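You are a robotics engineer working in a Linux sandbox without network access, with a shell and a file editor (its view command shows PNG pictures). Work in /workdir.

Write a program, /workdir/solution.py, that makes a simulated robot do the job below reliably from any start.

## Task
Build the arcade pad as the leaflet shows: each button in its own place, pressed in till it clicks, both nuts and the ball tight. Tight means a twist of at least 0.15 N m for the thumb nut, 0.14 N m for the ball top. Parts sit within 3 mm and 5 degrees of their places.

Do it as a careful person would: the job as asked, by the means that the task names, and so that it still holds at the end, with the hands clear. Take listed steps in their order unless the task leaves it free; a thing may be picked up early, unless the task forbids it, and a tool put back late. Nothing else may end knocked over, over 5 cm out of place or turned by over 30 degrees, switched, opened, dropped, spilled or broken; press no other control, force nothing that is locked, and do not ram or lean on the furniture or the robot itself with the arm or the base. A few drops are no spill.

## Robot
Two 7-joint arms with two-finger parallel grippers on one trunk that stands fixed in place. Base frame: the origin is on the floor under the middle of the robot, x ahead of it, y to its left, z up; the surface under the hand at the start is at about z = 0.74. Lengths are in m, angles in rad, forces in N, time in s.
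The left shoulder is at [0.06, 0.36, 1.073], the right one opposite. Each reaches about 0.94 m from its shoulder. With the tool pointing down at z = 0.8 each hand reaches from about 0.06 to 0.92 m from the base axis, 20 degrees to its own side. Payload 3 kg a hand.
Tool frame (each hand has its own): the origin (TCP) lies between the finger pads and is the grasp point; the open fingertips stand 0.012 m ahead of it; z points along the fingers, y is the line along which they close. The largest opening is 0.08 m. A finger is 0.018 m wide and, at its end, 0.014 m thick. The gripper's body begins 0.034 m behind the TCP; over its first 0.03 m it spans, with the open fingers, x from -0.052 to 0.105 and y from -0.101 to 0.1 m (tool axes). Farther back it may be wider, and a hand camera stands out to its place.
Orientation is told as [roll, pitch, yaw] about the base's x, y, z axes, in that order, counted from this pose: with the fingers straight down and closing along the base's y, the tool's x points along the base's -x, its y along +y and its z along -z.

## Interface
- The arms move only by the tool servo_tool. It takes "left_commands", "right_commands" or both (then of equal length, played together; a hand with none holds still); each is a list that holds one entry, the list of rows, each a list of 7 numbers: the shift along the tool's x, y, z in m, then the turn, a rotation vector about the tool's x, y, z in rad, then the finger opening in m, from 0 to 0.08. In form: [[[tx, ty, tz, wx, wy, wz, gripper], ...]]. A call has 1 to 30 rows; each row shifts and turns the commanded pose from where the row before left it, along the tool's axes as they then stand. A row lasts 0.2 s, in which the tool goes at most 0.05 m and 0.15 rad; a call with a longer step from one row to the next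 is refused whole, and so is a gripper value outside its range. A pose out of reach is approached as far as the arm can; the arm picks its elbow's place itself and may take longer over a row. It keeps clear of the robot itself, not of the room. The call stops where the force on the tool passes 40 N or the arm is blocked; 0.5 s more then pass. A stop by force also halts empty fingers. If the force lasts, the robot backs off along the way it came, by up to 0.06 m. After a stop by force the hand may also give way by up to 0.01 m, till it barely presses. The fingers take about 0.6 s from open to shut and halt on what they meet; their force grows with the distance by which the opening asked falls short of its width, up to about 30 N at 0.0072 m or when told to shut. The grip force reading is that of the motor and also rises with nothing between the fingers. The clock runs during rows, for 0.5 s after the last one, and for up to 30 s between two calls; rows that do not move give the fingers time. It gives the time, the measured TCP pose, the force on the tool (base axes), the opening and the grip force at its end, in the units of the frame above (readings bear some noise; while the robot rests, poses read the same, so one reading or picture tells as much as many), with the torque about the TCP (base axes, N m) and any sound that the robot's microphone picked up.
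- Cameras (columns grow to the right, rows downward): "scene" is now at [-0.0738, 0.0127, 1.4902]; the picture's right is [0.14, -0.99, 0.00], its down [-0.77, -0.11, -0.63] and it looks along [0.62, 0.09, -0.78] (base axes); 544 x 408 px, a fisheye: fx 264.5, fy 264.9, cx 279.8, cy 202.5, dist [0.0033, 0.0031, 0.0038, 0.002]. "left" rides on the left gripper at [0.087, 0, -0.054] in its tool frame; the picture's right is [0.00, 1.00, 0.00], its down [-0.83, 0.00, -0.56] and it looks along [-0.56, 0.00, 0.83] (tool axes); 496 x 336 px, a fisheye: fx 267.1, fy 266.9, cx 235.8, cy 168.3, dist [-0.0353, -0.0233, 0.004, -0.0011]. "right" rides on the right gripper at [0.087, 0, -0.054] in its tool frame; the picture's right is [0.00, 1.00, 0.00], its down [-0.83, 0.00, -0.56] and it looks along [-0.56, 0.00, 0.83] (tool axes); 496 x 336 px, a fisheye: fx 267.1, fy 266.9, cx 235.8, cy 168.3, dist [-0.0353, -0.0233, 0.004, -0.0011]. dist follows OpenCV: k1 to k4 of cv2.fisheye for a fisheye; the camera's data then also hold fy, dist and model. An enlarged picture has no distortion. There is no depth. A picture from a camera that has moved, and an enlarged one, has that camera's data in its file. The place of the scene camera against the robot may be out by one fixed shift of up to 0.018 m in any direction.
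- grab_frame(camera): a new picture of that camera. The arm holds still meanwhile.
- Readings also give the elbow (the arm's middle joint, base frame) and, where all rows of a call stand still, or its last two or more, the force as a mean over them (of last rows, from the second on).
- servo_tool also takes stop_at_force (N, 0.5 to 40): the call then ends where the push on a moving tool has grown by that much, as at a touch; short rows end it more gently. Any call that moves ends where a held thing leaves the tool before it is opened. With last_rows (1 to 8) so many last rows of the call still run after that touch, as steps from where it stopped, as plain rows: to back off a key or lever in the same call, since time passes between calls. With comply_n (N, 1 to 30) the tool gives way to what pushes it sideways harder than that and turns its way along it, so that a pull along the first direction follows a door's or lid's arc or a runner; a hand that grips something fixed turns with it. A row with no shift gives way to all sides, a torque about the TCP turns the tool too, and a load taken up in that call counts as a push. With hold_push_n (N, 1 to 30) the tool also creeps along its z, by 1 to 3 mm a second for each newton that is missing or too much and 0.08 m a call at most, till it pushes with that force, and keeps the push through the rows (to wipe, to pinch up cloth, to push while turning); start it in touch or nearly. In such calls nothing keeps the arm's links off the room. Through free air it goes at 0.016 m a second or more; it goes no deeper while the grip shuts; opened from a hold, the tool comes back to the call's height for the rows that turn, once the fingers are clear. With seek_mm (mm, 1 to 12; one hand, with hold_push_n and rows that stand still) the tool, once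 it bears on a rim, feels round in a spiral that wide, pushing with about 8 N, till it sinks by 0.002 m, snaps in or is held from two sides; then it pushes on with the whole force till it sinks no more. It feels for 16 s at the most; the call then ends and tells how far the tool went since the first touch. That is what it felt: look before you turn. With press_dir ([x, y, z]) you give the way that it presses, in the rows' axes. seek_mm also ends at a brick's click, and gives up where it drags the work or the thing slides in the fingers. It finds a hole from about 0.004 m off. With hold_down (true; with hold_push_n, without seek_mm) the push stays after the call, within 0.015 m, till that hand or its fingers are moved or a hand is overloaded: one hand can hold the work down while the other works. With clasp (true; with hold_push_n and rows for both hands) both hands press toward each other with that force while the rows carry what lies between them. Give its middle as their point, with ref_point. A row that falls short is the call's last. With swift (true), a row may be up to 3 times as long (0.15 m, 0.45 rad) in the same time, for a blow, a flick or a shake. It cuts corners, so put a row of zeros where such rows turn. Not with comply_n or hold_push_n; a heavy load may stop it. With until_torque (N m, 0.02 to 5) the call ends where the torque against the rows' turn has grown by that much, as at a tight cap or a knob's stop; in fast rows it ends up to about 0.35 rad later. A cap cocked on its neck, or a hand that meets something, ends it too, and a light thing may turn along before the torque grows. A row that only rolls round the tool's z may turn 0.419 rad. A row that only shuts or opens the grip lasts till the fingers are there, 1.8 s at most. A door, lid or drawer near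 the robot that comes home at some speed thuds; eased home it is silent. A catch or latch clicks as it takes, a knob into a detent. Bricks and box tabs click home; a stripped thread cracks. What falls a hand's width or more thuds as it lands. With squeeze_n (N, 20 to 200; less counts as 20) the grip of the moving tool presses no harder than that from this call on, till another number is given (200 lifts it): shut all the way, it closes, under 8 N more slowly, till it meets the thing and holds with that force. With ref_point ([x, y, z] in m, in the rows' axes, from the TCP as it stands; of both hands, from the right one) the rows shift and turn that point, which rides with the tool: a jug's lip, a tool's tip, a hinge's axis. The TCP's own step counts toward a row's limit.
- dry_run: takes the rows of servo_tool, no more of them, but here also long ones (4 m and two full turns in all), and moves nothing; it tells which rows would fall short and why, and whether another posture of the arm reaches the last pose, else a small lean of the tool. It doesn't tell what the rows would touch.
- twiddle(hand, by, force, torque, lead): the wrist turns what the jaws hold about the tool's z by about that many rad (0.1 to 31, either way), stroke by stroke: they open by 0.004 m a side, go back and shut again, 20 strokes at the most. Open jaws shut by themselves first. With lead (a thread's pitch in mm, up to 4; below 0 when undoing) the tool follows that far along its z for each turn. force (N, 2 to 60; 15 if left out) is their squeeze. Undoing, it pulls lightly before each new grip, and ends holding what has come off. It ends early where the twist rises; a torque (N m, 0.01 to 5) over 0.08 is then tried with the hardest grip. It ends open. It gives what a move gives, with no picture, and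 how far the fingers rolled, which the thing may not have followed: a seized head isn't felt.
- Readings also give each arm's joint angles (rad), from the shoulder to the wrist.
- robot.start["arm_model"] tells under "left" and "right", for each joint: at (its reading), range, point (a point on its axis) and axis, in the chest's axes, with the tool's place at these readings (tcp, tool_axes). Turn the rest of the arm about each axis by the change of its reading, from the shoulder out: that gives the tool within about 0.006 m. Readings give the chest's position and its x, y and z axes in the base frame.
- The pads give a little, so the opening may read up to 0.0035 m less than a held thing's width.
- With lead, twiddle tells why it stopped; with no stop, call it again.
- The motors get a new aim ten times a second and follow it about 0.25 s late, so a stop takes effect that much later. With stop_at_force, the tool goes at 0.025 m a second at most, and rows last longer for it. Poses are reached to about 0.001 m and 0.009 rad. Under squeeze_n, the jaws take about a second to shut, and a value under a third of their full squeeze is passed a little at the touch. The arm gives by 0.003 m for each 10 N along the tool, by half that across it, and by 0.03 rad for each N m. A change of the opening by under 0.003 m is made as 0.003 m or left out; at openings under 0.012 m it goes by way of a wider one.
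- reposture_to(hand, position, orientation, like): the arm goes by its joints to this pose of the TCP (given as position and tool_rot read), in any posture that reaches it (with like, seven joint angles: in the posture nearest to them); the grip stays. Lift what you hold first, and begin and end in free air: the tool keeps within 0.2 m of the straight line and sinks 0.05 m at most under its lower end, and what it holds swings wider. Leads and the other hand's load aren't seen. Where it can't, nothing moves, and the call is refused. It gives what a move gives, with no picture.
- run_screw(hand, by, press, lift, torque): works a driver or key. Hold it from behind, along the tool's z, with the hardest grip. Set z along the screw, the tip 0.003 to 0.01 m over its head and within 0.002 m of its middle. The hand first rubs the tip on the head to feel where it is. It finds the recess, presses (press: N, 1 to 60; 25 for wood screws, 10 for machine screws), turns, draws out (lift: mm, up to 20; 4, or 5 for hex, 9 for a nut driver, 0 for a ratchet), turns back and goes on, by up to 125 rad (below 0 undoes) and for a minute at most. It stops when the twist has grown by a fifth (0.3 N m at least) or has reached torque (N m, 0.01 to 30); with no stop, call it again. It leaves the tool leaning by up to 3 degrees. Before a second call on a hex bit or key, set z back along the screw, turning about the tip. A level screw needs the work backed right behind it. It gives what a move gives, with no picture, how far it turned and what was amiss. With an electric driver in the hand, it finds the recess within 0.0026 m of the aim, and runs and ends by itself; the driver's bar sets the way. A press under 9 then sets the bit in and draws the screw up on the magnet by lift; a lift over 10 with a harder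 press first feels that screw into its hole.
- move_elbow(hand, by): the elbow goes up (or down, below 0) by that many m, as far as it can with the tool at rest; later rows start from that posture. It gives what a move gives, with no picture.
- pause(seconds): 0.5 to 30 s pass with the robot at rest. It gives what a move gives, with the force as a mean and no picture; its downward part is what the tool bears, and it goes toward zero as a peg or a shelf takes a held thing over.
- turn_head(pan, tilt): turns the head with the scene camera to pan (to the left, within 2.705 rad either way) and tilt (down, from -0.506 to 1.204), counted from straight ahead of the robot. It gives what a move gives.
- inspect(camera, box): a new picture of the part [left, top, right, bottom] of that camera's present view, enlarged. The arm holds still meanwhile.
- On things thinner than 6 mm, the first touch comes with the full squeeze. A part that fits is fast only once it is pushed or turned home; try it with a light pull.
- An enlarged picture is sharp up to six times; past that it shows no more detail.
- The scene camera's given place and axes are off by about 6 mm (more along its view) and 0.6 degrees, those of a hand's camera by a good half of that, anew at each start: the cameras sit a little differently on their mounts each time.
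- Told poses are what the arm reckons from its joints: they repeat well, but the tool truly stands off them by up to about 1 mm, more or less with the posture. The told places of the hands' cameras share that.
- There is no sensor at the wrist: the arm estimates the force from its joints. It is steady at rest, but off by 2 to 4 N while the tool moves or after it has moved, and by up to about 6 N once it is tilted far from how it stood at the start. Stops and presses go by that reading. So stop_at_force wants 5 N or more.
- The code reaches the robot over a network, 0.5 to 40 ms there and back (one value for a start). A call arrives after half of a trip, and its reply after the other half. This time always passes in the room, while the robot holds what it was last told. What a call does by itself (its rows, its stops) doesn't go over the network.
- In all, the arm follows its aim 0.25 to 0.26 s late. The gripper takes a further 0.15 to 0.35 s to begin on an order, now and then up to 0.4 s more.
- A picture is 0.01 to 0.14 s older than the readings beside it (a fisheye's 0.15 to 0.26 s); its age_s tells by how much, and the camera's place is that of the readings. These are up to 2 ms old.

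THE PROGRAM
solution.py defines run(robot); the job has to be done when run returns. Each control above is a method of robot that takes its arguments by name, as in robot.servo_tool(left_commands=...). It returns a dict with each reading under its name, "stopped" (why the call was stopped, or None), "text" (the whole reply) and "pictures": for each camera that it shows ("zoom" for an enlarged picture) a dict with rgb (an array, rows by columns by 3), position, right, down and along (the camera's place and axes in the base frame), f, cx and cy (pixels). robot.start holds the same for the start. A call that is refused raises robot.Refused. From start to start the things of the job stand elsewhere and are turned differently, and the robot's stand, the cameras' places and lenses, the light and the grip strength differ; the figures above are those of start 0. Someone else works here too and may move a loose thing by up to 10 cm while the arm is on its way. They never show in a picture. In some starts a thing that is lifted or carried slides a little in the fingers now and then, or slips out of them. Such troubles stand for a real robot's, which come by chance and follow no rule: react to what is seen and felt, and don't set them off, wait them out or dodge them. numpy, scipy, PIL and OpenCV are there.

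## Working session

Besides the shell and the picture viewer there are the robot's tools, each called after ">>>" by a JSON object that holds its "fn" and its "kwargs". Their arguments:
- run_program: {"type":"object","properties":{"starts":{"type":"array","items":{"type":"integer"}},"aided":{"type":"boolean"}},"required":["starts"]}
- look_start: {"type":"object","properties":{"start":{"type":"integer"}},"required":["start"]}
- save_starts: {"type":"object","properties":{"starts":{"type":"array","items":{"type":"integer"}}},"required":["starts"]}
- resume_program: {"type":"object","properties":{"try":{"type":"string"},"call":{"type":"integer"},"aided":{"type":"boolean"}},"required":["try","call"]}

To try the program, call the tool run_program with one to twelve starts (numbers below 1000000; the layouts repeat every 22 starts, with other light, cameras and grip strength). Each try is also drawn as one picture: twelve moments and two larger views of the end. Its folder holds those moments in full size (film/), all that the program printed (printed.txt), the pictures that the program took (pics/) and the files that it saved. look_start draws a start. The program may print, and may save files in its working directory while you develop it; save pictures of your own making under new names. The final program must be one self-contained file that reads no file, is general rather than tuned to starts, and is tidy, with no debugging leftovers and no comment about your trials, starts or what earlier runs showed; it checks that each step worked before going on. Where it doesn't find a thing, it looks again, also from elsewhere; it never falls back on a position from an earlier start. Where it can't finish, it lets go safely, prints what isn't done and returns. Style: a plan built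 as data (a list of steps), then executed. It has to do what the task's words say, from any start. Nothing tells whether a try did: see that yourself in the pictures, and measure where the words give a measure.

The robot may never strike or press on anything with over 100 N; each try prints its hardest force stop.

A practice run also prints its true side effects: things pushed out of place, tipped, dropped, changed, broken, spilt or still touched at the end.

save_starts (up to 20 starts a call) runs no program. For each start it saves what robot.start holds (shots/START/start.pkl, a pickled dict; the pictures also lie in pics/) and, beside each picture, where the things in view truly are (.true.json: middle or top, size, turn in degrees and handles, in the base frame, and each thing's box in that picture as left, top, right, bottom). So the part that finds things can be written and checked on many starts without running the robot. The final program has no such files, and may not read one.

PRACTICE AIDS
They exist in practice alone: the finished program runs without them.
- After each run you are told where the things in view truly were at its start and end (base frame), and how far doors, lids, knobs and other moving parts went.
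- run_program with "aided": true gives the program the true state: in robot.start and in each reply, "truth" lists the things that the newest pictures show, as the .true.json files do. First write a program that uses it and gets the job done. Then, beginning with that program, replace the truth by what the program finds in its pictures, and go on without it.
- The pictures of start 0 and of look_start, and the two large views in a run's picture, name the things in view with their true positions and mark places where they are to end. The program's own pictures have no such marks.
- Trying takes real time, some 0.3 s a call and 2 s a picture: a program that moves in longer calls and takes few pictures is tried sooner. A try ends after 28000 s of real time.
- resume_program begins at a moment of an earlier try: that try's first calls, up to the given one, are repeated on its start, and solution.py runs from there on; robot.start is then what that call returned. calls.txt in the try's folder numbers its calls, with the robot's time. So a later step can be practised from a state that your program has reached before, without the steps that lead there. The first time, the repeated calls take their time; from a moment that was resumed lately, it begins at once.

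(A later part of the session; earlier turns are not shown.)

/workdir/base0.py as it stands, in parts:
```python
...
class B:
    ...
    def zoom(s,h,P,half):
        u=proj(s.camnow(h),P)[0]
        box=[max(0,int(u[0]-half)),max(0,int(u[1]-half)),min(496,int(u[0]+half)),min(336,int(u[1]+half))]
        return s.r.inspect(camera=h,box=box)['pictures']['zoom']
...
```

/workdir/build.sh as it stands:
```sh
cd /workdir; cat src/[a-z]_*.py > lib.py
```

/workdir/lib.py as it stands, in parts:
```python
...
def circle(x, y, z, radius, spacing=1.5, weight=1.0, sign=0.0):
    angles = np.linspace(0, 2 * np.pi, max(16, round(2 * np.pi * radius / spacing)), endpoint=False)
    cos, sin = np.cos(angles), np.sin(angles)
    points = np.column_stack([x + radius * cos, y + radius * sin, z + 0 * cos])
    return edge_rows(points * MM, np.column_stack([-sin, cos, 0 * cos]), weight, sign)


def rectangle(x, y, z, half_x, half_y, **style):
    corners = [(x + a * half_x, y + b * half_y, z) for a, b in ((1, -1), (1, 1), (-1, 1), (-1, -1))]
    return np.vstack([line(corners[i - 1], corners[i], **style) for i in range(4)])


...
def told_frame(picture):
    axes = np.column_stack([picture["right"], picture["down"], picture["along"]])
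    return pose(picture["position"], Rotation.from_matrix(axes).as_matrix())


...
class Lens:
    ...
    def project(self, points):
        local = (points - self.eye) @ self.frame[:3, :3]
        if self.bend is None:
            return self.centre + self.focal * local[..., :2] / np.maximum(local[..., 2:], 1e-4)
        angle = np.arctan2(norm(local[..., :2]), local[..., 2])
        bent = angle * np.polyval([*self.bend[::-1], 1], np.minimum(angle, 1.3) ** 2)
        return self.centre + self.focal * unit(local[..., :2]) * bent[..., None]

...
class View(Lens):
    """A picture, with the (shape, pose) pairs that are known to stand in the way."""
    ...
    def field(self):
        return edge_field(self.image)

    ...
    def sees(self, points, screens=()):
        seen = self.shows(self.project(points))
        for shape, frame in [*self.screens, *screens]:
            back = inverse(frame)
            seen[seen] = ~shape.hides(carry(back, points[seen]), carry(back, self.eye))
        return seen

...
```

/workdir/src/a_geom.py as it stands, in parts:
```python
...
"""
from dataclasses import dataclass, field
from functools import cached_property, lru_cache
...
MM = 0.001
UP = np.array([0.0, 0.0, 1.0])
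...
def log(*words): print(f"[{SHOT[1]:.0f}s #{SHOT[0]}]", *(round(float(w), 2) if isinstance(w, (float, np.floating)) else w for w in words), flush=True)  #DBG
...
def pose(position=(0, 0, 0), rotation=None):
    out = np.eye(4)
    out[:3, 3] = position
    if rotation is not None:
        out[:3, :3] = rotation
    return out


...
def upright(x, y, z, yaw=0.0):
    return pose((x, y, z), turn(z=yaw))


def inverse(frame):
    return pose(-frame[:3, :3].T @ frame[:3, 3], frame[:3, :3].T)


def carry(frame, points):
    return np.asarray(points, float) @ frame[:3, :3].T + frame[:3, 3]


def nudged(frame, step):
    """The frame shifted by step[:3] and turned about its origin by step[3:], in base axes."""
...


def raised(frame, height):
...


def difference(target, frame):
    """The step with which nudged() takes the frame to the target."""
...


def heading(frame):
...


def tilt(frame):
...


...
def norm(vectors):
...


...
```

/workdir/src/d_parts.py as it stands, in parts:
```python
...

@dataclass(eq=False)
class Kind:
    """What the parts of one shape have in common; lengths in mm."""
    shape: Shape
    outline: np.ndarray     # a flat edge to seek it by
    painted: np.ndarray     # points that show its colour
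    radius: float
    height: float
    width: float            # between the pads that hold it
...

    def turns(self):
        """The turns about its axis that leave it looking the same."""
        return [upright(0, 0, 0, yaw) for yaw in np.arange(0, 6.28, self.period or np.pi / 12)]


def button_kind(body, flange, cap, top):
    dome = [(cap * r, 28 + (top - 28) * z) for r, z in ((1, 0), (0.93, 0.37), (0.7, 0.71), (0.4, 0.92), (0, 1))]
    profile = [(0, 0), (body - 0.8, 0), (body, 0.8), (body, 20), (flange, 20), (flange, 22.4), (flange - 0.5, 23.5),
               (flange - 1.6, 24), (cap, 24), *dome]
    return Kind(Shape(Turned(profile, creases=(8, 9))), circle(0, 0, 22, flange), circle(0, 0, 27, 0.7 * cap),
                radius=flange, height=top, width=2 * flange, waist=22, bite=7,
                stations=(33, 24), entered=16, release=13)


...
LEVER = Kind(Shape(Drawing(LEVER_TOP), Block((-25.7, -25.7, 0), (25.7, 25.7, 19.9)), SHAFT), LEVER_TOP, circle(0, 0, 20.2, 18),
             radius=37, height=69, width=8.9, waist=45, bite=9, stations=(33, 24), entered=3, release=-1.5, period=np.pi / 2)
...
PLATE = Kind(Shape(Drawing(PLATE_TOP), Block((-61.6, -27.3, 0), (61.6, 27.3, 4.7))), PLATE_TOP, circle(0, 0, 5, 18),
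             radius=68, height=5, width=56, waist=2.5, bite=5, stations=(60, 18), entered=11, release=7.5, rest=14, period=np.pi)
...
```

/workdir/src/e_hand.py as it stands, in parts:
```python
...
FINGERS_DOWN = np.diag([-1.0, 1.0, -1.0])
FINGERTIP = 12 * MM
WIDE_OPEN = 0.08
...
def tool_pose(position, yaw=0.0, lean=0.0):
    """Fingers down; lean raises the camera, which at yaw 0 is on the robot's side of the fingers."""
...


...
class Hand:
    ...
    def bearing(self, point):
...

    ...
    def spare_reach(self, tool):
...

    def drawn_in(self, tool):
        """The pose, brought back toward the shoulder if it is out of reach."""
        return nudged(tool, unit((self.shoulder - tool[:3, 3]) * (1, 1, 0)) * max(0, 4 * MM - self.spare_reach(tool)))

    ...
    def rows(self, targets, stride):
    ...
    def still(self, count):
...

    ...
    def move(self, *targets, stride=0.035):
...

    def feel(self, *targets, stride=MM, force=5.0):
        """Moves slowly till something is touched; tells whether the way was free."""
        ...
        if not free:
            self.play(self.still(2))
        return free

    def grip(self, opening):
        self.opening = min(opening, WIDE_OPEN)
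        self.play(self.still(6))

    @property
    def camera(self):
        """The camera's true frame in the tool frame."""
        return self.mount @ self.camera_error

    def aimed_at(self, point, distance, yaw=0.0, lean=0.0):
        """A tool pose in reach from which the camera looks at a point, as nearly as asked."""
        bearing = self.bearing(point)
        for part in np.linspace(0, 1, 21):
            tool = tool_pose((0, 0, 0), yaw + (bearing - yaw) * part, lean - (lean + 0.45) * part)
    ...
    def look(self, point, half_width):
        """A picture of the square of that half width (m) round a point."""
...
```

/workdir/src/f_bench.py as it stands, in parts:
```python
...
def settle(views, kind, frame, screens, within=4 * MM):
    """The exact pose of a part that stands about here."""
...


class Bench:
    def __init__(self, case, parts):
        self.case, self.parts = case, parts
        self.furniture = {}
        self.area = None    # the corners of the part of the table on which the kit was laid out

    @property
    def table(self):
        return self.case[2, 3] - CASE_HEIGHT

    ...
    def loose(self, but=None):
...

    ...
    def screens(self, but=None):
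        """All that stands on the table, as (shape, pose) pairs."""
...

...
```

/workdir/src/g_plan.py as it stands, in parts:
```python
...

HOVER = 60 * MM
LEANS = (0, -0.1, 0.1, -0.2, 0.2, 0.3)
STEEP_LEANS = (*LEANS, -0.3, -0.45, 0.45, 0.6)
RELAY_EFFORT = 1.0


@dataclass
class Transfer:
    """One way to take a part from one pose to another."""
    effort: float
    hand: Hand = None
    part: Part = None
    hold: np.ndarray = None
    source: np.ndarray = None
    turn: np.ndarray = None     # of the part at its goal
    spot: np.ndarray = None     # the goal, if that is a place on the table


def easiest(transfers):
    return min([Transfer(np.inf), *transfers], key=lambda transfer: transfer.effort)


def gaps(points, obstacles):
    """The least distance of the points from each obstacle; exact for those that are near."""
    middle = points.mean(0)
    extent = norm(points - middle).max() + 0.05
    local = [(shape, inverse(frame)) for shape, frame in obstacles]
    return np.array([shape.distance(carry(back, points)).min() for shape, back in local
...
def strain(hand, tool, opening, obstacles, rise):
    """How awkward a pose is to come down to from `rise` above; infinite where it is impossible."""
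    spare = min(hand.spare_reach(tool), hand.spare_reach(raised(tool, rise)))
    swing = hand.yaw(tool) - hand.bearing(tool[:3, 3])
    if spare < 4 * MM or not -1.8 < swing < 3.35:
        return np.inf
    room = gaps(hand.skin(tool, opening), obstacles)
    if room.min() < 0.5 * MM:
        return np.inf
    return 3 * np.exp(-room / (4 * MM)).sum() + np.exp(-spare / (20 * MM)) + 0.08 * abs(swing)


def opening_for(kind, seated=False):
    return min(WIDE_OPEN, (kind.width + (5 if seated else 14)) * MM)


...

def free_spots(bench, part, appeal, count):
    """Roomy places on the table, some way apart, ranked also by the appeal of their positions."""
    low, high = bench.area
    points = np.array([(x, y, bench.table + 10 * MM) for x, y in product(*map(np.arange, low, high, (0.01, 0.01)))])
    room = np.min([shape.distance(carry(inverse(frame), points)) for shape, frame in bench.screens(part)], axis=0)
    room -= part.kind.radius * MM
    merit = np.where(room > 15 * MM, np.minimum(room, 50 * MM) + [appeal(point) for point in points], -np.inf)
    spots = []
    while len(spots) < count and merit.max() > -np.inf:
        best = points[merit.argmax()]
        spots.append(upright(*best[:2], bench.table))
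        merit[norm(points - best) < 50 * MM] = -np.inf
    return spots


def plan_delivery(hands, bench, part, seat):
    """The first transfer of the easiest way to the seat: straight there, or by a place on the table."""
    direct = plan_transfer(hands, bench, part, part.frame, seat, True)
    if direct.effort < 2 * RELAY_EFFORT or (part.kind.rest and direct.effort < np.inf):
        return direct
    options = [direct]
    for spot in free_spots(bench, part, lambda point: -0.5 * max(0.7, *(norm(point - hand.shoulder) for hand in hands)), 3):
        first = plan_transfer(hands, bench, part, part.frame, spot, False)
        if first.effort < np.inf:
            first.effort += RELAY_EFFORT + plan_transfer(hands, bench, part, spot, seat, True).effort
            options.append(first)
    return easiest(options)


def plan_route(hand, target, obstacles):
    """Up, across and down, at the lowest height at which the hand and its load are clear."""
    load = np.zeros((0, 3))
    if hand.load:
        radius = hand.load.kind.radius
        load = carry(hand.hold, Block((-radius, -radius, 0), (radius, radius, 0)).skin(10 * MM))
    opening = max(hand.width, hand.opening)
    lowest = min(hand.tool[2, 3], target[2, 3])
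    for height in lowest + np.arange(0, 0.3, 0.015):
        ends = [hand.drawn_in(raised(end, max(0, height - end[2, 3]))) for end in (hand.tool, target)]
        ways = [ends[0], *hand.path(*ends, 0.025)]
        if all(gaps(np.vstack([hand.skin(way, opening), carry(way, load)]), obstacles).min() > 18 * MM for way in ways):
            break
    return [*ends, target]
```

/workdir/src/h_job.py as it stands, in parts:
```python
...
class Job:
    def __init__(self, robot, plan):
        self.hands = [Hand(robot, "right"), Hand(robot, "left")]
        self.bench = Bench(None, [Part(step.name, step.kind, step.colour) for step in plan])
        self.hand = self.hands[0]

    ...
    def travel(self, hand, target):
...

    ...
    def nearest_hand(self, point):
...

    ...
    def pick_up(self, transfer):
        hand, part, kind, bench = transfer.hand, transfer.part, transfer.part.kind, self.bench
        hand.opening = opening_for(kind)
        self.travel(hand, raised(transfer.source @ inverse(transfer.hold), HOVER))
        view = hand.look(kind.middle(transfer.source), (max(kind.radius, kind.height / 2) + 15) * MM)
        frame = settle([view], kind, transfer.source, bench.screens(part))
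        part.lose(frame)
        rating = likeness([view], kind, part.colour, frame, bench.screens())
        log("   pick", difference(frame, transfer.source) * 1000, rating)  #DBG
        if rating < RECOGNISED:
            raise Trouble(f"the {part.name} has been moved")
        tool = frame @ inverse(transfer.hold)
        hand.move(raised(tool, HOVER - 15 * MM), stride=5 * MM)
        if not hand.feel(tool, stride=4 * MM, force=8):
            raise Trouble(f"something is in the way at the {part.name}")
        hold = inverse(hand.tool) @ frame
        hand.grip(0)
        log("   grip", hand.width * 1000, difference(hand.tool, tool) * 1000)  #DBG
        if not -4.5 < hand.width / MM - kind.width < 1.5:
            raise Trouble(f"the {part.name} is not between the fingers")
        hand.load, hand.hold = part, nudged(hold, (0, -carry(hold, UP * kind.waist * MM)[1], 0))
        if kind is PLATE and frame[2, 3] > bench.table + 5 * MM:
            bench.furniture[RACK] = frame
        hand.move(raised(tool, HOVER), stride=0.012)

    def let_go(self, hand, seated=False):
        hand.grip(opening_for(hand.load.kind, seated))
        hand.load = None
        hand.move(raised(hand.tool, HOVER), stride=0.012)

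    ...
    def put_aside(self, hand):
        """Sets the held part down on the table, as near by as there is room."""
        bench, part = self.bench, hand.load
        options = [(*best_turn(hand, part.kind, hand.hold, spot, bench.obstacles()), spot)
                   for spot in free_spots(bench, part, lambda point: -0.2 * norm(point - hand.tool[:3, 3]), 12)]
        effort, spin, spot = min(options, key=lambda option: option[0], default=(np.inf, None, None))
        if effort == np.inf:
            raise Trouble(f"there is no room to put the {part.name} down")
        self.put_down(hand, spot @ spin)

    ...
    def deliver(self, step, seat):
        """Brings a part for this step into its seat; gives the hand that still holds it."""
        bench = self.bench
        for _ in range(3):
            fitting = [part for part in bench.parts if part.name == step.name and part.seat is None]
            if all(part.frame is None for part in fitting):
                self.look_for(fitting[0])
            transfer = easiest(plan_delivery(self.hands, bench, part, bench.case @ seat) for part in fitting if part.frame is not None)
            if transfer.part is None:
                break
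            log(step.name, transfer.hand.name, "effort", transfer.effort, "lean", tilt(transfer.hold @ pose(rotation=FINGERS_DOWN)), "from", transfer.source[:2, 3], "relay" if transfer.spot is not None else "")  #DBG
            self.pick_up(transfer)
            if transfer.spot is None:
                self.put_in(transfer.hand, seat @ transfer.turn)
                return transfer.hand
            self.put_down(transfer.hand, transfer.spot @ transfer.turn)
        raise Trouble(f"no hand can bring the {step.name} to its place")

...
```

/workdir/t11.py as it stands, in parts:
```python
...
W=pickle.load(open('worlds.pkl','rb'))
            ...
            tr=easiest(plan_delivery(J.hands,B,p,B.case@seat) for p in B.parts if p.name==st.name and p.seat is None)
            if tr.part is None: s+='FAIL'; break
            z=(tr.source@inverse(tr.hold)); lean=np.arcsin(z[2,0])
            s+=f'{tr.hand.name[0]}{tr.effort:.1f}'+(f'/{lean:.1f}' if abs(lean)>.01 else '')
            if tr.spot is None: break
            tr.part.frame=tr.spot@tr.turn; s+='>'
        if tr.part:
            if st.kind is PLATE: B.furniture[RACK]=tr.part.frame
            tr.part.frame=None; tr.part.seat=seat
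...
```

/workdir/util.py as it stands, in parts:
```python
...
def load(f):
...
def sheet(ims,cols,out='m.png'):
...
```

View /workdir/m.png

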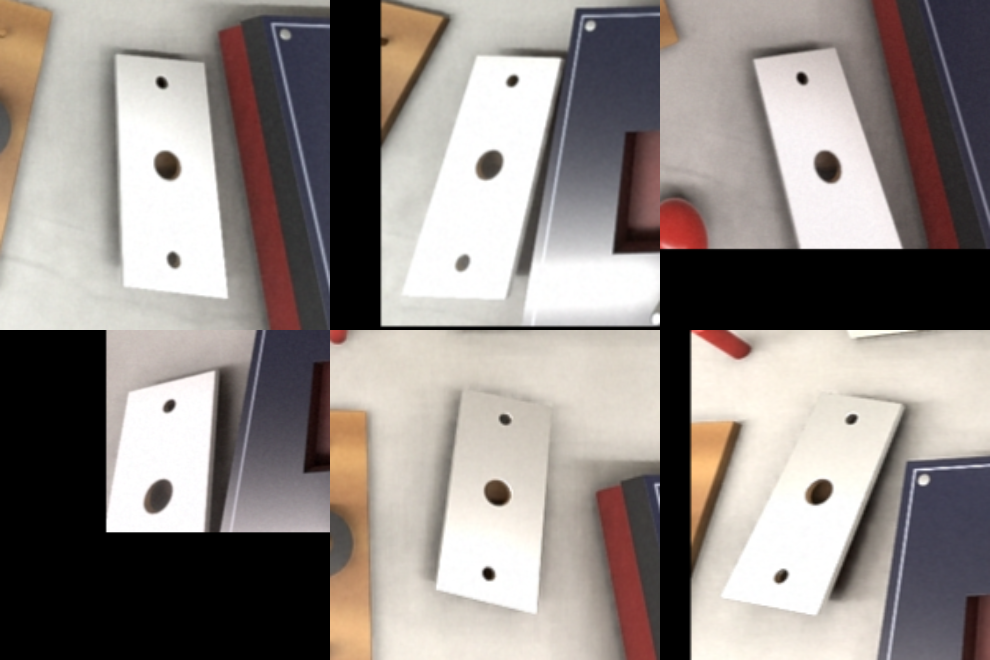

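```bash
cd /workdir; cat > t15.py <<'E'
from t11 import *
P=W[0]['frames'][1][:3,3].copy(); P[2]=.75; C=[]
for f in sorted(glob.glob('runs/01[0-2]_start0/pics/*zoom.png')):
    d=load(f); v=View(d,told_frame(d))
    if v.sees(P[None])[0]: C.append((f,norm(v.eye-P).round(2),v.project(P).round()))
print(C[-12:])
print(sorted(os.listdir('runs/011_start0/film')))
E
python3 t15.py; cat runs/010_start0/calls.txt | sed -n '118,135p' | cut -c1-100
```

```text
[('runs/011_start0/pics/124_zoom.png', np.float64(0.53), array([286., 295.])), ('runs/011_start0/pics/125_zoom.png', np.float64(0.53), array([292., 268.])), ('runs/011_start0/pics/129_zoom.png', np.float64(0.53), array([279., 307.])), ('runs/011_start0/pics/132_zoom.png', np.float64(0.53), array([279., 307.])), ('runs/011_start0/pics/135_zoom.png', np.float64(0.53), array([279., 307.])), ('runs/011_start0/pics/138_zoom.png', np.float64(0.53), array([279., 307.])), ('runs/012_start0/pics/124_zoom.png', np.float64(0.26), array([140., 271.])), ('runs/012_start0/pics/125_zoom.png', np.float64(0.26), array([207., 366.])), ('runs/012_start0/pics/128_zoom.png', np.float64(0.26), array([135., 276.])), ('runs/012_start0/pics/129_zoom.png', np.float64(0.26), array([213., 366.])), ('runs/012_start0/pics/131_zoom.png', np.float64(0.25), array([129., 291.])), ('runs/012_start0/pics/132_zoom.png', np.float64(0.25), array([218., 370.]))]
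['00_0s.png', '01_14s.png', '02_26s.png', '03_50s.png', '04_63s.png', '05_76s.png', '06_91s.png', '07_103s.png', '08_117s.png', '09_200s.png', '10_276s.png', '11_305s.png']
```

```bash
cd /workdir; cat > t15.py <<'E'
from t11 import *
F=W[0]['frames'][1]; ims=[]
for f in ('runs/012_start0/pics/125_zoom.png','runs/012_start0/pics/132_zoom.png'):
    d=load(f); v=View(d,told_frame(d)); im=np.ascontiguousarray(v.rgb).copy()
    for z in (0,):
        for u in v.project(carry(F,rectangle(0,0,z,61.9,27.6,spacing=5)[:,:3])): cv2.circle(im,tuple(int(x) for x in u),1,(0,255,0),-1)
    ims.append(im[::-1,::-1])
sheet(ims,2)
E
python3 t15.py
```

```text
(no output)
```

View /workdir/m.png

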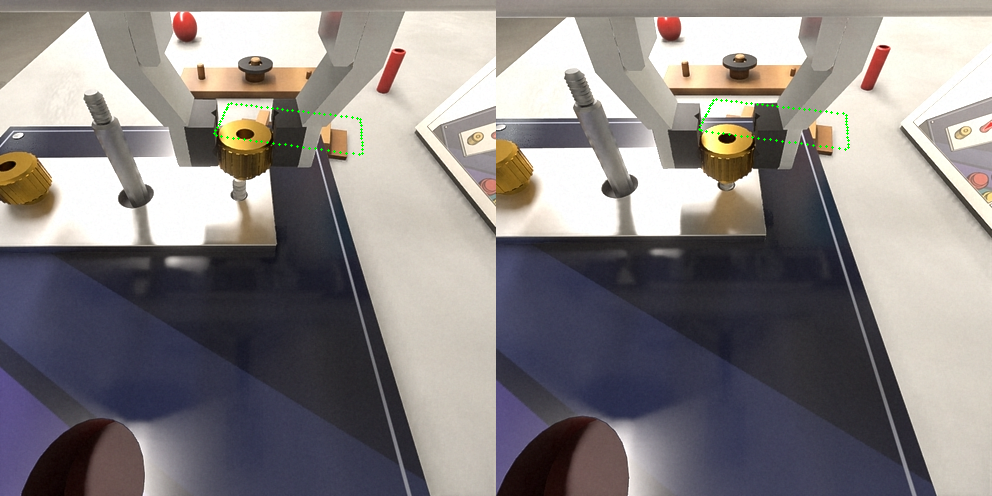

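```bash
cd /workdir; python3 - <<'E'
p='src/g_plan.py'; s=open(p).read()
a=s.index('HOVER = 60'); b=s.index('def easiest')
s=s[:a]+'''HOVER = 60 * MM
LEANS = (0, -0.1, 0.1, -0.2, 0.2, 0.3, -0.3, -0.45, 0.45, 0.6)
FINE_LEANS = sorted(np.arange(-8, 18) * 0.05, key=abs)
RELAY_EFFORT = 1.0
CRAMPED_EFFORT = 4.5


@dataclass
class Grasp:
    hold: np.ndarray    # the part's pose in the tool frame
    opening: float
    effort: float


@dataclass
class Transfer:
    """One way to take a part from one pose to another."""
    effort: float
    hand: Hand = None
    part: Part = None
    grasp: Grasp = None
    source: np.ndarray = None
    turn: np.ndarray = None     # of the part at its goal
    spot: np.ndarray = None     # the goal, if that is a place on the table


'''+s[b:]
s=s.replace("    if spare < 4 * MM or not","    if spare < 2 * MM or not")
s=s.replace("np.exp(-spare / (20 * MM)) +","np.exp(-spare / (20 * MM)) + 4 * np.exp(-spare / (4 * MM)) +")
a=s.index('def opening_for'); b=s.index('def free_spots')
s=s[:a]+'''def opening_for(kind, play=2.5):
    return (kind.width + 2 * play) * MM


def best_turn(hand, kind, grasp, frame, obstacles, seated=False):
    """The effort and the turn with which the hand best meets a part in this pose."""
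    low, rise, opening = (kind.release * MM, kind.stations[0] * MM, opening_for(kind)) if seated else (0, HOVER, grasp.opening)
    first = 0 if kind.period else hand.bearing(frame[:3, 3]) - heading(frame)
    spins = [upright(0, 0, 0, first + yaw) for yaw in np.arange(0, 6.28, kind.period or np.pi / 12)]
    options = [(strain(hand, raised(frame @ spin @ inverse(grasp.hold), low), opening, obstacles, rise), spin) for spin in spins]
    return min(options, key=lambda option: option[0])


def grasps(kind, seated, cramped):
    """The ways to hold a part; cramped ones open less wide, grip nearer the tips and lean more."""
    leans = [lean for lean in (FINE_LEANS if cramped else LEANS) if not seated or -0.25 < lean < 0.35]
    styles = ((kind.bite, 3.5, 0.5), (3, 3.5, 1.5)) if cramped else ((kind.bite, 7, 0),)
    yaws = np.arange(6) * np.pi / 12 if kind is LEVER else [0.0]
    for (bite, play, effort), lean, yaw in product(styles, [0] if seated and kind.threaded else leans, yaws):
        tool = tool_pose(UP * kind.waist * MM, yaw, lean) @ pose((0, 0, bite * MM - FINGERTIP))
        yield Grasp(inverse(tool), opening_for(kind, play), effort + (4 if seated else 2) * abs(lean))


def plan_transfer(hands, bench, part, start, goal, seated, cramped=False):
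    kind, obstacles = part.kind, bench.obstacles(part)
    best = Transfer(np.inf)
    for grasp, hand in product(grasps(kind, seated, cramped), hands):
        if grasp.effort < best.effort:
            taking, first = best_turn(hand, kind, grasp, start, obstacles)
            if grasp.effort + taking < best.effort:
                putting, last = best_turn(hand, kind, grasp, goal, obstacles, seated)
                effort = grasp.effort + taking + putting
                best = easiest([best, Transfer(effort, hand, part, grasp, start @ first, last, None if seated else goal)])
    return best


'''+s[b:]
a=s.index('def plan_delivery'); b=s.index('def plan_route')
s=s[:a]+'''def middle_spots(hands, bench, part):
    """Free places that both hands reach, or as nearly so as there are."""
    return free_spots(bench, part, lambda point: -0.5 * max(0.7, *(norm(point - hand.shoulder) for hand in hands)), 3)


def plan_delivery(hands, bench, part, seat):
    """The first transfer of the easiest way to the seat: straight there, or by a place on the table."""
    best = Transfer(np.inf)
    for cramped in (False, True):
        best = easiest([best, plan_transfer(hands, bench, part, part.frame, seat, True, cramped)])
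        if best.effort > 2.5 * RELAY_EFFORT and not part.kind.rest:
            for spot in middle_spots(hands, bench, part):
                first = plan_transfer(hands, bench, part, part.frame, spot, False, cramped)
                if first.effort + RELAY_EFFORT < best.effort:
                    first.effort += RELAY_EFFORT + plan_transfer(hands, bench, part, spot, seat, True).effort
                    best = easiest([best, first])
        if best.effort < CRAMPED_EFFORT:
            break
    return best


def plan_clearing(hands, bench, part, seat):
    """A transfer that takes a neighbour away which keeps the hands from the part."""
    def apart(other):
        return norm(other.frame[:2, 3] - part.frame[:2, 3])

    def blocks(other):
        rest = replace(bench, parts=[kept for kept in bench.parts if kept is not other])
        return plan_delivery(hands, rest, part, seat).effort < np.inf

    near = sorted((other for other in bench.loose(part) if apart(other) < 0.2 and not other.kind.rest), key=apart)[:3]
    for other in sorted(near, key=blocks, reverse=True):
        spots = free_spots(bench, other, lambda point: min(0.25, norm(point - part.frame[:3, 3]))
                           - max(0.7, min(norm(point - hand.shoulder) for hand in hands)) - 0.05 * norm(point - seat[:3, 3]), 3)
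        transfer = easiest(plan_transfer(hands, bench, other, other.frame, spot, False, True) for spot in spots)
        if transfer.part:
            return transfer
    return Transfer(np.inf)


'''+s[b:]
open(p,'w').write(s)

p='src/a_geom.py'; s=open(p).read()
s=s.replace("from dataclasses import dataclass, field","from dataclasses import dataclass, field, replace")
open(p,'w').write(s)
p='src/f_bench.py'; s=open(p).read()
a=s.index('class Bench:'); b=s.index('    @property\n    def table')
s=s[:a]+'''@dataclass
class Bench:
    parts: list
    case: np.ndarray = None
    furniture: dict = field(default_factory=dict)
    area: tuple = None      # the corners of the part of the table on which the kit was laid out

'''+s[b:]
open(p,'w').write(s)
p='src/d_parts.py'; s=open(p).read()
a=s.index('\n    def turns(self)'); b=s.index('\n\ndef button_kind')
s=s[:a]+s[b:]
open(p,'w').write(s)
p='src/e_hand.py'; s=open(p).read()
s=s.replace("max(0, 4 * MM - self.spare_reach(tool))","max(0, 2 * MM - self.spare_reach(tool))")
open(p,'w').write(s)

p='src/h_job.py'; s=open(p).read()
s=s.replace("Bench(None, [Part","Bench([Part")
s=s.replace("hand.opening = opening_for(kind)\n        self.travel(hand, raised(transfer.source @ inverse(transfer.hold), HOVER))","hand.opening, tool_in_part = transfer.grasp.opening, inverse(transfer.grasp.hold)\n        self.travel(hand, raised(transfer.source @ tool_in_part, HOVER))")
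s=s.replace("tool = frame @ inverse(transfer.hold)","tool = frame @ tool_in_part")
s=s.replace("hand.grip(opening_for(hand.load.kind, seated))","hand.grip(opening_for(hand.load.kind, 2.5 if seated else 5))")
s=s.replace("(*best_turn(hand, part.kind, hand.hold, spot, bench.obstacles()), spot)","(*best_turn(hand, part.kind, grasp, spot, bench.obstacles()), spot)")
s=s.replace("        bench, part = self.bench, hand.load\n        options","        bench, part = self.bench, hand.load\n        grasp = Grasp(hand.hold, opening_for(part.kind, 5), 0)\n        options")
s=s.replace('tilt(transfer.hold @ pose(rotation=FINGERS_DOWN))','np.arcsin(transfer.grasp.hold[0, 2])').replace('log(step.name, transfer.hand.name','log(transfer.part.name, transfer.hand.name')
s=s.replace('''        for _ in range(3):
            fitting =''','''        for _ in range(6):
            fitting =''')
s=s.replace('''            transfer = easiest(plan_delivery(self.hands, bench, part, bench.case @ seat) for part in fitting if part.frame is not None)
            if transfer.part is None:
                break
''','''            fitting, goal = [part for part in fitting if part.frame is not None], bench.case @ seat
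            transfer = easiest(plan_delivery(self.hands, bench, part, goal) for part in fitting)
            if transfer.part is None and step.kind is PLATE:
                self.slide_clear(fitting[0])
                continue
            if transfer.part is None:
                transfer = easiest(plan_clearing(self.hands, bench, part, goal) for part in fitting)
            if transfer.part is None:
                break
''')
s=s.replace('''    def let_go(self''','''    def slide_clear(self, part):
        """Draws a flat part a little to its roomier side, so that a finger fits in beside it."""
        bench, kind, obstacles = self.bench, part.kind, self.bench.obstacles(part)
        top, hand = carry(part.frame, UP * kind.height * MM), self.nearest_hand(part.frame[:3, 3])
        shift = 9 * MM * max((-part.frame[:3, 1], part.frame[:3, 1]),
                             key=lambda way: gaps((top + UP * 20 * MM + way * kind.width * MM / 2)[None], obstacles).min())
        tool = min((tool_pose(top + UP * FINGERTIP, heading(part.frame) + yaw) for yaw in np.arange(4) * np.pi / 2),
                   key=lambda tool: strain(hand, tool, 0, obstacles, HOVER))
        hand.opening = 0
        self.travel(hand, raised(tool, HOVER))
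        hand.move(raised(tool, 15 * MM), stride=0.012)
        if not hand.feel(raised(tool, -4 * MM)):
            hand.play(hand.still(5) + hand.rows([nudged(hand.tool, shift)], MM), hold_push_n=6)
        hand.opening = WIDE_OPEN
        hand.grip(0)
        hand.move(raised(hand.tool, 15 * MM), stride=5 * MM)
        hand.move(raised(tool, HOVER))
        hand.grip(WIDE_OPEN)
        view = hand.look(top, 0.09)
        frame = settle([view], kind, part.frame, bench.screens(part), within=12 * MM)
        log("   slid", difference(frame, part.frame) * 1000, shift * 1000)  #DBG
        part.frame = frame

    def let_go(self''')
s=s.replace('''        hand.opening = WIDE_OPEN
        hand.grip(0)
        hand.move(raised(hand.tool, 15''','''        hand.move(raised(hand.tool, 15''')
open(p,'w').write(s)

p='t11.py'; s=open(p).read()
s=s.replace("for _ in range(3):","for _ in range(5):")
s=s.replace("            if tr.part is None: s+='FAIL'; break","""            if tr.part is None and st.kind is not PLATE: s+='C'; tr=easiest(plan_clearing(J.hands,B,p,B.case@seat) for p in B.parts if p.name==st.name and p.seat is None)
            if tr.part is None: s+='FAIL'; break""")
s=s.replace("inverse(tr.hold)","inverse(tr.grasp.hold)").replace("{lean:.1f}","{lean:.2f}").replace("        if tr.part:\n","        if not tr.part: tr.part=[p for p in B.parts if p.name==st.name and p.seat is None][0]\n        if tr.part:\n")
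open(p,'w').write(s)
E
sh build.sh; export OMP_NUM_THREADS=1; (python3 t11.py 2 3 & python3 t11.py 10 4; wait)
```

```text
10 51 l0.1 FAIL l1.2 l1.2 r2.1/-0.20 r6.2/0.80>l0.6 l0.7 l0.5 l0.6 r0.8 l1.7 r0.7 r2.3 r0.6 r2.3 l1.4 l2.9 l0.6
2 115 l0.1 l2.8 l1.2 l1.8 r1.2/-0.10 r0.9 r0.7 r0.5 r0.8 r0.7 r1.3 r0.6 r9.8/0.65>r2.3 r0.6 r4.2/-0.15 l1.2 l2.9 l0.7
4 156 l0.1 l2.8 l1.3 l5.2/-0.20>l1.2 l0.7 l0.9 r2.3>l1.1 l0.6 l0.8 l0.7 r2.2>l1.1 l0.8 r3.6/-0.20 r0.6 l9.4/0.30 l1.3 l2.9 l4.8/0.15>l0.6
3 104 l0.1 FAIL l1.2 l1.2 l0.7 r3.8/-0.45>l1.3 r2.2/-0.10 r0.8 r1.9/-0.20 r1.0 r5.5/0.60>l1.1 r0.7 r2.4 r0.6 r2.2 l1.8 l3.0 l0.6
```

```bash
cd /workdir; sh build.sh; cp lib.py solution.py; python3 -m pyflakes solution.py 2>&1 | head; python3 -c "import solution"
```

```text
python3.13: No module named pyflakes
```

>>> {"fn": "run_program", "kwargs": {"starts": [0,10,2]}}

```text
start 0: the program ran to its end; ended at 1350 s after 404 calls; force stops 0; side effects: none; picture: runs/016_start0/film.png
truly, at the start (base frame, m): lever unit middle [0.514, 0.237, 0.774], turned 23.0 degrees; lever plate middle [0.755, 0.295, 0.756], turned -103.0 degrees; shaft sleeve middle [0.868, 0.389, 0.759], turned 29.0 degrees; dust washer middle [0.725, 0.401, 0.761], turned -90.0 degrees; thumb nut middle [0.699, 0.471, 0.748], turned -132.0 degrees; thumb nut middle [0.598, 0.359, 0.748], turned -83.0 degrees; ball top middle [0.628, 0.546, 0.756], turned 116.0 degrees; large red pushbutton middle [0.871, -0.225, 0.755], turned 130.0 degrees; large red pushbutton middle [0.658, -0.353, 0.755], turned -135.0 degrees; large yellow pushbutton middle [0.521, -0.068, 0.755], turned -70.0 degrees; large yellow pushbutton middle [0.583, -0.28, 0.755], turned 149.0 degrees; large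 green pushbutton middle [0.487, -0.386, 0.755], turned 113.0 degrees; large green pushbutton middle [0.671, -0.191, 0.755], turned -60.0 degrees; large blue pushbutton middle [0.826, 0.037, 0.755], turned 29.0 degrees; large blue pushbutton middle [0.492, 0.079, 0.755], turned 17.0 degrees; small white pushbutton middle [0.605, -0.148, 0.755], turned 54.0 degrees
truly, at the end (base frame, m): lever unit middle [0.665, 0.165, 0.806], turned 0.0 degrees; lever plate middle [0.665, 0.166, 0.794], turned -90.0 degrees; shaft sleeve middle [0.868, 0.389, 0.759], turned 29.0 degrees; dust washer middle [0.725, 0.401, 0.761], turned -90.0 degrees; thumb nut middle [0.617, 0.165, 0.805], turned 144.0 degrees; thumb nut middle [0.711, 0.165, 0.805], turned -100.0 degrees; ball top middle [0.628, 0.546, 0.756], turned 116.0 degrees; large red pushbutton middle [0.673, 0.065, 0.787], turned 141.0 degrees; large red pushbutton middle [0.631, 0.065, 0.787], turned -104.0 degrees; large yellow pushbutton middle [0.685, 0.025, 0.787], turned -101.0 degrees; large yellow pushbutton middle [0.643, 0.025, 0.787], turned -142.0 degrees; large green pushbutton middle [0.643, -0.015, 0.787], turned -172.0 degrees; large green pushbutton middle [0.685, -0.015, 0.787], turned -168.0 degrees; large blue pushbutton middle [0.826, 0.037, 0.755], turned 29.0 degrees; large blue pushbutton middle [0.637, -0.055, 0.787], turned 78.0 degrees; small white pushbutton middle [0.733, -0.015, 0.787], turned 75.0 degrees
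399.69] clock: 1323.2
left_position: [0.7692, 0.1114, 0.8627]
left_tool_rot: [0.004, 0.216, 2.343]
left_wrist_force: [1.1, 1.3, -1.4]
left_moment: [0.03, 0.17, -0.05]
left_gripper_width: 0.0399
left_grip_force: 0.0
left_joint angles: [1.117, 1.332, -1.278, 1.408, 1.477, 1.223, 2.065]
left_elbow: [0.268, 0.1
[1323s #142] TROUBLE the left hand fell short
[1328s #142]    short left [ 0.2   1.   40.5  -1.36  1.4  -0.43] clock: 1328.4
left_position: [0.7694, 0.108, 0.8827]
left_tool_rot: [0.002, 0.216, 2.343]
left_wrist_force: [0.4, 1.6, -0.7]
left_moment: [-0.06, 0.15, -0.06]
left_gripper_width: 0.054
left_grip_force: 0.0
left_joint angles: [1.143, 1.393, -1.391, 1.405, 1.555, 1.319, 2.073]
left_elbow: [0.264, 0.10
[1328s #142] TROUBLE the left hand fell short
[1333s #142]    short left [ 0.8  -0.6  44.8   1.44  1.39  9.  ] clock: 1332.6
left_position: [0.7686, 0.1088, 0.8979]
left_tool_rot: [0.002, 0.218, 2.334]
left_wrist_force: [-0.1, 1.8, -2.4]
left_moment: [-0.2, -0.04, -0.14]
left_gripper_width: 0.068
left_grip_force: 0.1
left_joint angles: [1.155, 1.419, -1.456, 1.41, 1.595, 1.377, 2.068]
left_elbow: [0.262, 0.1
[1333s #142] TROUBLE the left hand fell short
[1337s #142]    short left [ 0.1  0.1 48.4  0.   0.   0. ] clock: 1336.7
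left_position: [0.7685, 0.1088, 0.9094]
left_tool_rot: [0.002, 0.218, 2.334]
left_wrist_force: [2.0, -0.1, -0.4]
left_moment: [0.02, 0.19, -0.06]
left_gripper_width: 0.08
left_grip_force: 0.1
left_joint angles: [1.152, 1.367, -1.426, 1.408, 1.538, 1.358, 2.072]
left_elbow: [0.262, 0.10
[1337s #142] TROUBLE the left hand fell short
[1340s #142]    short left [ 0.7  1.5 49.2  0.  -0.  10. ] clock: 1340.5
left_position: [0.7678, 0.1073, 0.9201]
left_tool_rot: [0.002, 0.218, 2.324]
left_wrist_force: [2.3, 0.0, -1.8]
left_moment: [0.02, 0.27, -0.08]
left_gripper_width: 0.08
left_grip_force: 0.0
left_joint angles: [1.154, 1.351, -1.433, 1.407, 1.524, 1.368, 2.068]
left_elbow: [0.261, 0.109
[1340s #142] TROUBLE the left hand fell short
[1344s #142]    short left [ 0.2 -0.2 48.3  0.   0.   0. ] clock: 1344.3
left_position: [0.7676, 0.1074, 0.9318]
left_tool_rot: [0.002, 0.218, 2.324]
left_wrist_force: [0.1, 1.5, -1.8]
left_moment: [0.03, 0.01, -0.15]
left_gripper_width: 0.08
left_grip_force: 0.0
left_joint angles: [1.157, 1.365, -1.475, 1.405, 1.543, 1.407, 2.073]
left_elbow: [0.2599, 0.10
[1344s #142] TROUBLE the left hand fell short
Stopped, as the left hand fell short. Not done: large blue button, shaft sleeve, dust washer, ball top

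start 10: the program ran to its end; ended at 1790 s after 572 calls; force stops 0; side effects: none; picture: runs/016_start10/film.png
truly, at the start (base frame, m): lever unit middle [0.525, 0.417, 0.774], turned -60.0 degrees; lever plate middle [0.675, 0.381, 0.756], turned -93.0 degrees; shaft sleeve middle [0.823, 0.348, 0.759], turned 169.0 degrees; dust washer middle [0.692, 0.493, 0.761], turned -104.0 degrees; thumb nut middle [0.604, 0.636, 0.748], turned 97.0 degrees; thumb nut middle [0.553, 0.601, 0.748], turned 155.0 degrees; ball top middle [0.489, 0.673, 0.756], turned -55.0 degrees; large red pushbutton middle [0.529, -0.146, 0.755], turned 175.0 degrees; large red pushbutton middle [0.514, 0.28, 0.755], turned 82.0 degrees; large yellow pushbutton middle [0.745, -0.193, 0.755], turned 4.0 degrees; large yellow pushbutton middle [0.81, 0.14, 0.755], turned -98.0 degrees; large green pushbutton middle [0.737, -0.091, 0.755], turned -53.0 degrees; large green pushbutton middle [0.633, -0.095, 0.755], turned 75.0 degrees; large blue pushbutton middle [0.566, -0.297, 0.755], turned 36.0 degrees; large blue pushbutton middle [0.518, 0.08, 0.755], turned 24.0 degrees; small white pushbutton middle [0.804, -0.278, 0.755], turned -21.0 degrees
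truly, at the end (base frame, m): lever unit middle [0.662, 0.263, 0.806], turned -90.0 degrees; lever plate middle [0.662, 0.263, 0.794], turned -89.0 degrees; shaft sleeve middle [0.823, 0.348, 0.759], turned 169.0 degrees; dust washer middle [0.692, 0.493, 0.761], turned -104.0 degrees; thumb nut middle [0.708, 0.264, 0.805], turned -161.0 degrees; thumb nut middle [0.614, 0.263, 0.805], turned 140.0 degrees; ball top middle [0.489, 0.673, 0.756], turned -55.0 degrees; large red pushbutton middle [0.629, 0.163, 0.787], turned 173.0 degrees; large red pushbutton middle [0.671, 0.163, 0.787], turned 82.0 degrees; large yellow pushbutton middle [0.641, 0.123, 0.787], turned -36.0 degrees; large yellow pushbutton middle [0.683, 0.124, 0.787], turned -132.0 degrees; large green pushbutton middle [0.737, -0.091, 0.755], turned -53.0 degrees; large green pushbutton middle [0.489, -0.076, 0.755], turned 47.0 degrees; large blue pushbutton middle [0.566, -0.297, 0.755], turned 36.0 degrees; large blue pushbutton middle [0.518, 0.08, 0.755], turned 24.0 degrees; small white pushbutton middle [0.731, 0.124, 0.787], turned -35.0 degrees
-0.  ] 0.86 178
[1672s #171]    down [-0.65  0.41  0.03  8.24 -4.1  -4.98]
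[1676s #171] large green button right effort 0.62 lean 0.0 from [ 0.49 -0.08] 
[1683s #172]    pick [-0.27 -0.16  0.27 -0.    0.    0.  ] 0.84
[1690s #172]    grip 31.6 [ 0.39 -0.03 -0.4   3.87 -5.83 -1.86]
[1695s #172]    short right [ 29.06  29.39 -10.07   8.39  -3.85 152.4 ] clock: 1694.8
left_position: [0.452, 0.5311, 1.0541]
left_tool_rot: [-0.002, -0.002, -0.002]
left_wrist_force: [-1.5, 1.0, -0.7]
left_moment: [0.05, -0.18, 0.05]
left_gripper_width: 0.0
left_grip_force: 31.2
left_joint angles: [-0.679, -0.354, 0.255, 2.482, 0.106, 1.005, -0.497]
left_elbow: [0.0461,
[1695s #172] TROUBLE the right hand fell short
[1704s #173]    load [-0.09  0.33  0.71  0.43 -0.04 -0.  ] 0.84 177
[1709s #173]    down [ 0.98  1.21  0.09  4.57 -3.49 -1.99]
[1713s #173] large green button right effort 0.62 lean 0.0 from [ 0.53 -0.11] 
[1720s #174]    pick [-0.49  0.02  0.11 -0.    0.    0.  ] 0.83
[1727s #174]    grip 31.6 [ 0.46 -0.41 -0.24  0.96 -1.76  3.01]
[1732s #174]    short right [ 19.68  35.68 -10.21   0.     0.   178.28] clock: 1732.5
left_position: [0.4521, 0.5307, 1.0544]
left_tool_rot: [-0.002, -0.002, -0.002]
left_wrist_force: [-1.7, 1.4, -1.3]
left_moment: [0.06, -0.07, 0.22]
left_gripper_width: 0.0
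left_grip_force: 32.0
left_joint angles: [-0.677, -0.354, 0.253, 2.48, 0.105, 1.007, -0.496]
left_elbow: [0.0461,
[1732s #174] TROUBLE the right hand fell short
[1743s #175]    load [ 0.1   0.36 -0.15 -1.   -0.68  0.  ] 0.86 176
[1748s #175]    down [ 1.17  0.2  -0.14  6.55 -4.8   2.28]
[1752s #175] large green button right effort 0.62 lean 0.0 from [ 0.55 -0.13] 
[1758s #176]    pick [-0.27  0.3   0.17 -0.    0.    0.  ] 0.83
[1765s #176]    grip 31.6 [ 0.05  0.51 -0.31  1.2  -7.18 -3.13]
[1770s #176]    short right [ 16.41  37.4  -11.58  -0.44  -1.95 174.15] clock: 1770.3
left_position: [0.4521, 0.5312, 1.0541]
left_tool_rot: [-0.002, -0.002, -0.002]
left_wrist_force: [-1.8, 1.7, -2.5]
left_moment: [0.07, -0.06, 0.05]
left_gripper_width: 0.0
left_grip_force: 31.4
left_joint angles: [-0.677, -0.354, 0.253, 2.48, 0.105, 1.007, -0.497]
left_elbow: [0.0461,
[1770s #176] TROUBLE the right hand fell short
Stopped, as the right hand fell short. Not done: large green button, large green button, large blue button, large blue button, shaft sleeve, dust washer, ball top
[1776s #177]    load [ 0.26  0.54 -0.14  0.41  0.22 -0.  ] 0.81 176
[1781s #177]    down [ 0.74  0.45  0.04  4.28 -2.03 -3.38]

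start 2: the program ran to its end; ended at 1577 s after 513 calls; force stops 0; side effects: none; picture: runs/016_start2/film.png
truly, at the start (base frame, m): lever unit middle [0.555, 0.154, 0.774], turned 18.0 degrees; lever plate middle [0.774, 0.254, 0.756], turned -112.0 degrees; shaft sleeve middle [0.549, 0.298, 0.759], turned 1.0 degrees; dust washer middle [0.725, 0.361, 0.761], turned -91.0 degrees; thumb nut middle [0.84, 0.456, 0.748], turned 46.0 degrees; thumb nut middle [0.577, 0.499, 0.748], turned -47.0 degrees; ball top middle [0.628, 0.439, 0.756], turned 40.0 degrees; large red pushbutton middle [0.527, 0.033, 0.755], turned -67.0 degrees; large red pushbutton middle [0.81, -0.337, 0.755], turned -172.0 degrees; large yellow pushbutton middle [0.663, -0.266, 0.755], turned 104.0 degrees; large yellow pushbutton middle [0.75, -0.221, 0.755], turned -76.0 degrees; large green pushbutton middle [0.639, -0.415, 0.755], turned -33.0 degrees; large green pushbutton middle [0.928, -0.174, 0.755], turned -154.0 degrees; large blue pushbutton middle [0.85, -0.151, 0.755], turned 15.0 degrees; large blue pushbutton middle [0.562, -0.067, 0.755], turned 93.0 degrees; small white pushbutton middle [0.55, -0.158, 0.755], turned 174.0 degrees
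truly, at the end (base frame, m): lever unit middle [0.712, 0.113, 0.806], turned 1.0 degrees; lever plate middle [0.713, 0.113, 0.794], turned -89.0 degrees; shaft sleeve middle [0.712, 0.113, 0.811], turned -6.0 degrees; dust washer middle [0.725, 0.361, 0.761], turned -91.0 degrees; thumb nut middle [0.665, 0.113, 0.805], turned 26.0 degrees; thumb nut middle [0.759, 0.114, 0.805], turned -79.0 degrees; ball top middle [0.628, 0.439, 0.756], turned 40.0 degrees; large red pushbutton middle [0.679, 0.013, 0.787], turned -61.0 degrees; large red pushbutton middle [0.721, 0.013, 0.787], turned -144.0 degrees; large yellow pushbutton middle [0.692, -0.027, 0.787], turned -176.0 degrees; large yellow pushbutton middle [0.734, -0.027, 0.787], turned 179.0 degrees; large green pushbutton middle [0.692, -0.067, 0.787], turned 56.0 degrees; large green pushbutton middle [0.734, -0.067, 0.787], turned 68.0 degrees; large blue pushbutton middle [0.729, -0.107, 0.787], turned 52.0 degrees; large blue pushbutton middle [0.687, -0.107, 0.787], turned 161.0 degrees; small white pushbutton middle [0.782, -0.066, 0.787], turned -128.0 degrees
8  0.8]
[1421s #163]    case [-0.17  0.08  0.14 -0.17 -2.02  0.03] 0.76 425
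[1421s #164]    seated large blue button [-0.27 -0.14  0.82 -0.12  1.58 -0.  ] 1.0 155
[1421s #164] shaft sleeve left effort 1.21 lean 0.0 from [0.55 0.3 ] 
[1433s #165]    pick [ 0.22  0.45 -0.41 -0.    0.    0.  ] 0.97
[1440s #165]    grip 13.3 [-0.01  0.14  0.24  0.25  1.98  3.54]
[1447s #166]    load [ 0.63  0.48  0.03  0.8   2.61 -0.  ] 0.99 203
[1447s #167]    case [-0.46 -0.04  0.23 -1.27 -0.19  1.49] 0.89 522
[1447s #167]    off [ 1.05  0.21 62.54  2.36 -0.55 -0.87]
[1449s #168]    load [ 0.02 -0.02 -0.09  1.58  2.1  -0.  ] 0.99 204
[1449s #169]    case [ 0.02 -0.02 -0.17 -1.11 -0.05 -0.11] 0.87 484
[1449s #169]    off [ 0.04 -0.09 53.23  3.84  1.49 -0.91]
[1463s #169]    in 0.38 [-1.8 -0.3  0.8]
[1467s #170]    case [ 0.28 -0.   -0.22 -1.27 -0.23  0.11] 0.91 516
[1467s #171]    seated shaft sleeve [0.2  0.15 0.5  1.22 0.76 0.  ] 0.97 180
[1467s #171] dust washer left effort 2.93 lean 0.0 from [0.73 0.36] 
[1474s #172]    pick [ 0.29  0.18  0.48 -0.   -0.   -0.  ] 0.0
[1474s #172] TROUBLE the dust washer has been moved
[1486s #174] found again dust washer [725.18 361.37 759.09] [0.73 0.36 0.76]
[1486s #174] dust washer left effort 2.93 lean 0.0 from [0.73 0.36] 
[1494s #175]    pick [ 0.28  0.55  0.46  0.   -0.   -0.  ] 0.0
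[1494s #175] TROUBLE the dust washer has been moved
[1506s #177] found again dust washer [725.05 361.35 759.05] [0.73 0.36 0.76]
[1506s #177] dust washer left effort 2.93 lean 0.0 from [0.73 0.36] 
[1514s #178]    pick [ 0.46  0.35  0.43 -0.   -0.   -0.  ] 0.0
[1514s #178] TROUBLE the dust washer has been moved
[1525s #180] found again dust washer [725.2  361.29 759.03] [0.73 0.36 0.76]
[1525s #180] dust washer left effort 2.93 lean 0.0 from [0.73 0.36] 
[1533s #181]    pick [ 0.43  0.57  0.55  0.   -0.   -0.  ] 0.0
[1533s #181] TROUBLE the dust washer has been moved
[1545s #183] found again dust washer [724.91 361.19 759.1 ] [0.73 0.36 0.76]
[1545s #183] dust washer left effort 2.93 lean 0.0 from [0.72 0.36] 
[1553s #184]    pick [ 0.54  0.55  0.52  0.   -0.   -0.  ] 0.0
[1553s #184] TROUBLE the dust washer has been moved
[1565s #186] found again dust washer [725.07 361.31 759.05] [0.73 0.36 0.76]
[1565s #186] dust washer left effort 2.93 lean 0.0 from [0.73 0.36] 
[1573s #187]    pick [ 0.35  0.29  0.34  0.   -0.   -0.  ] 0.0
[1573s #187] TROUBLE the dust washer has been moved
Stopped, as the dust washer has been moved. Not done: dust washer, ball top
```

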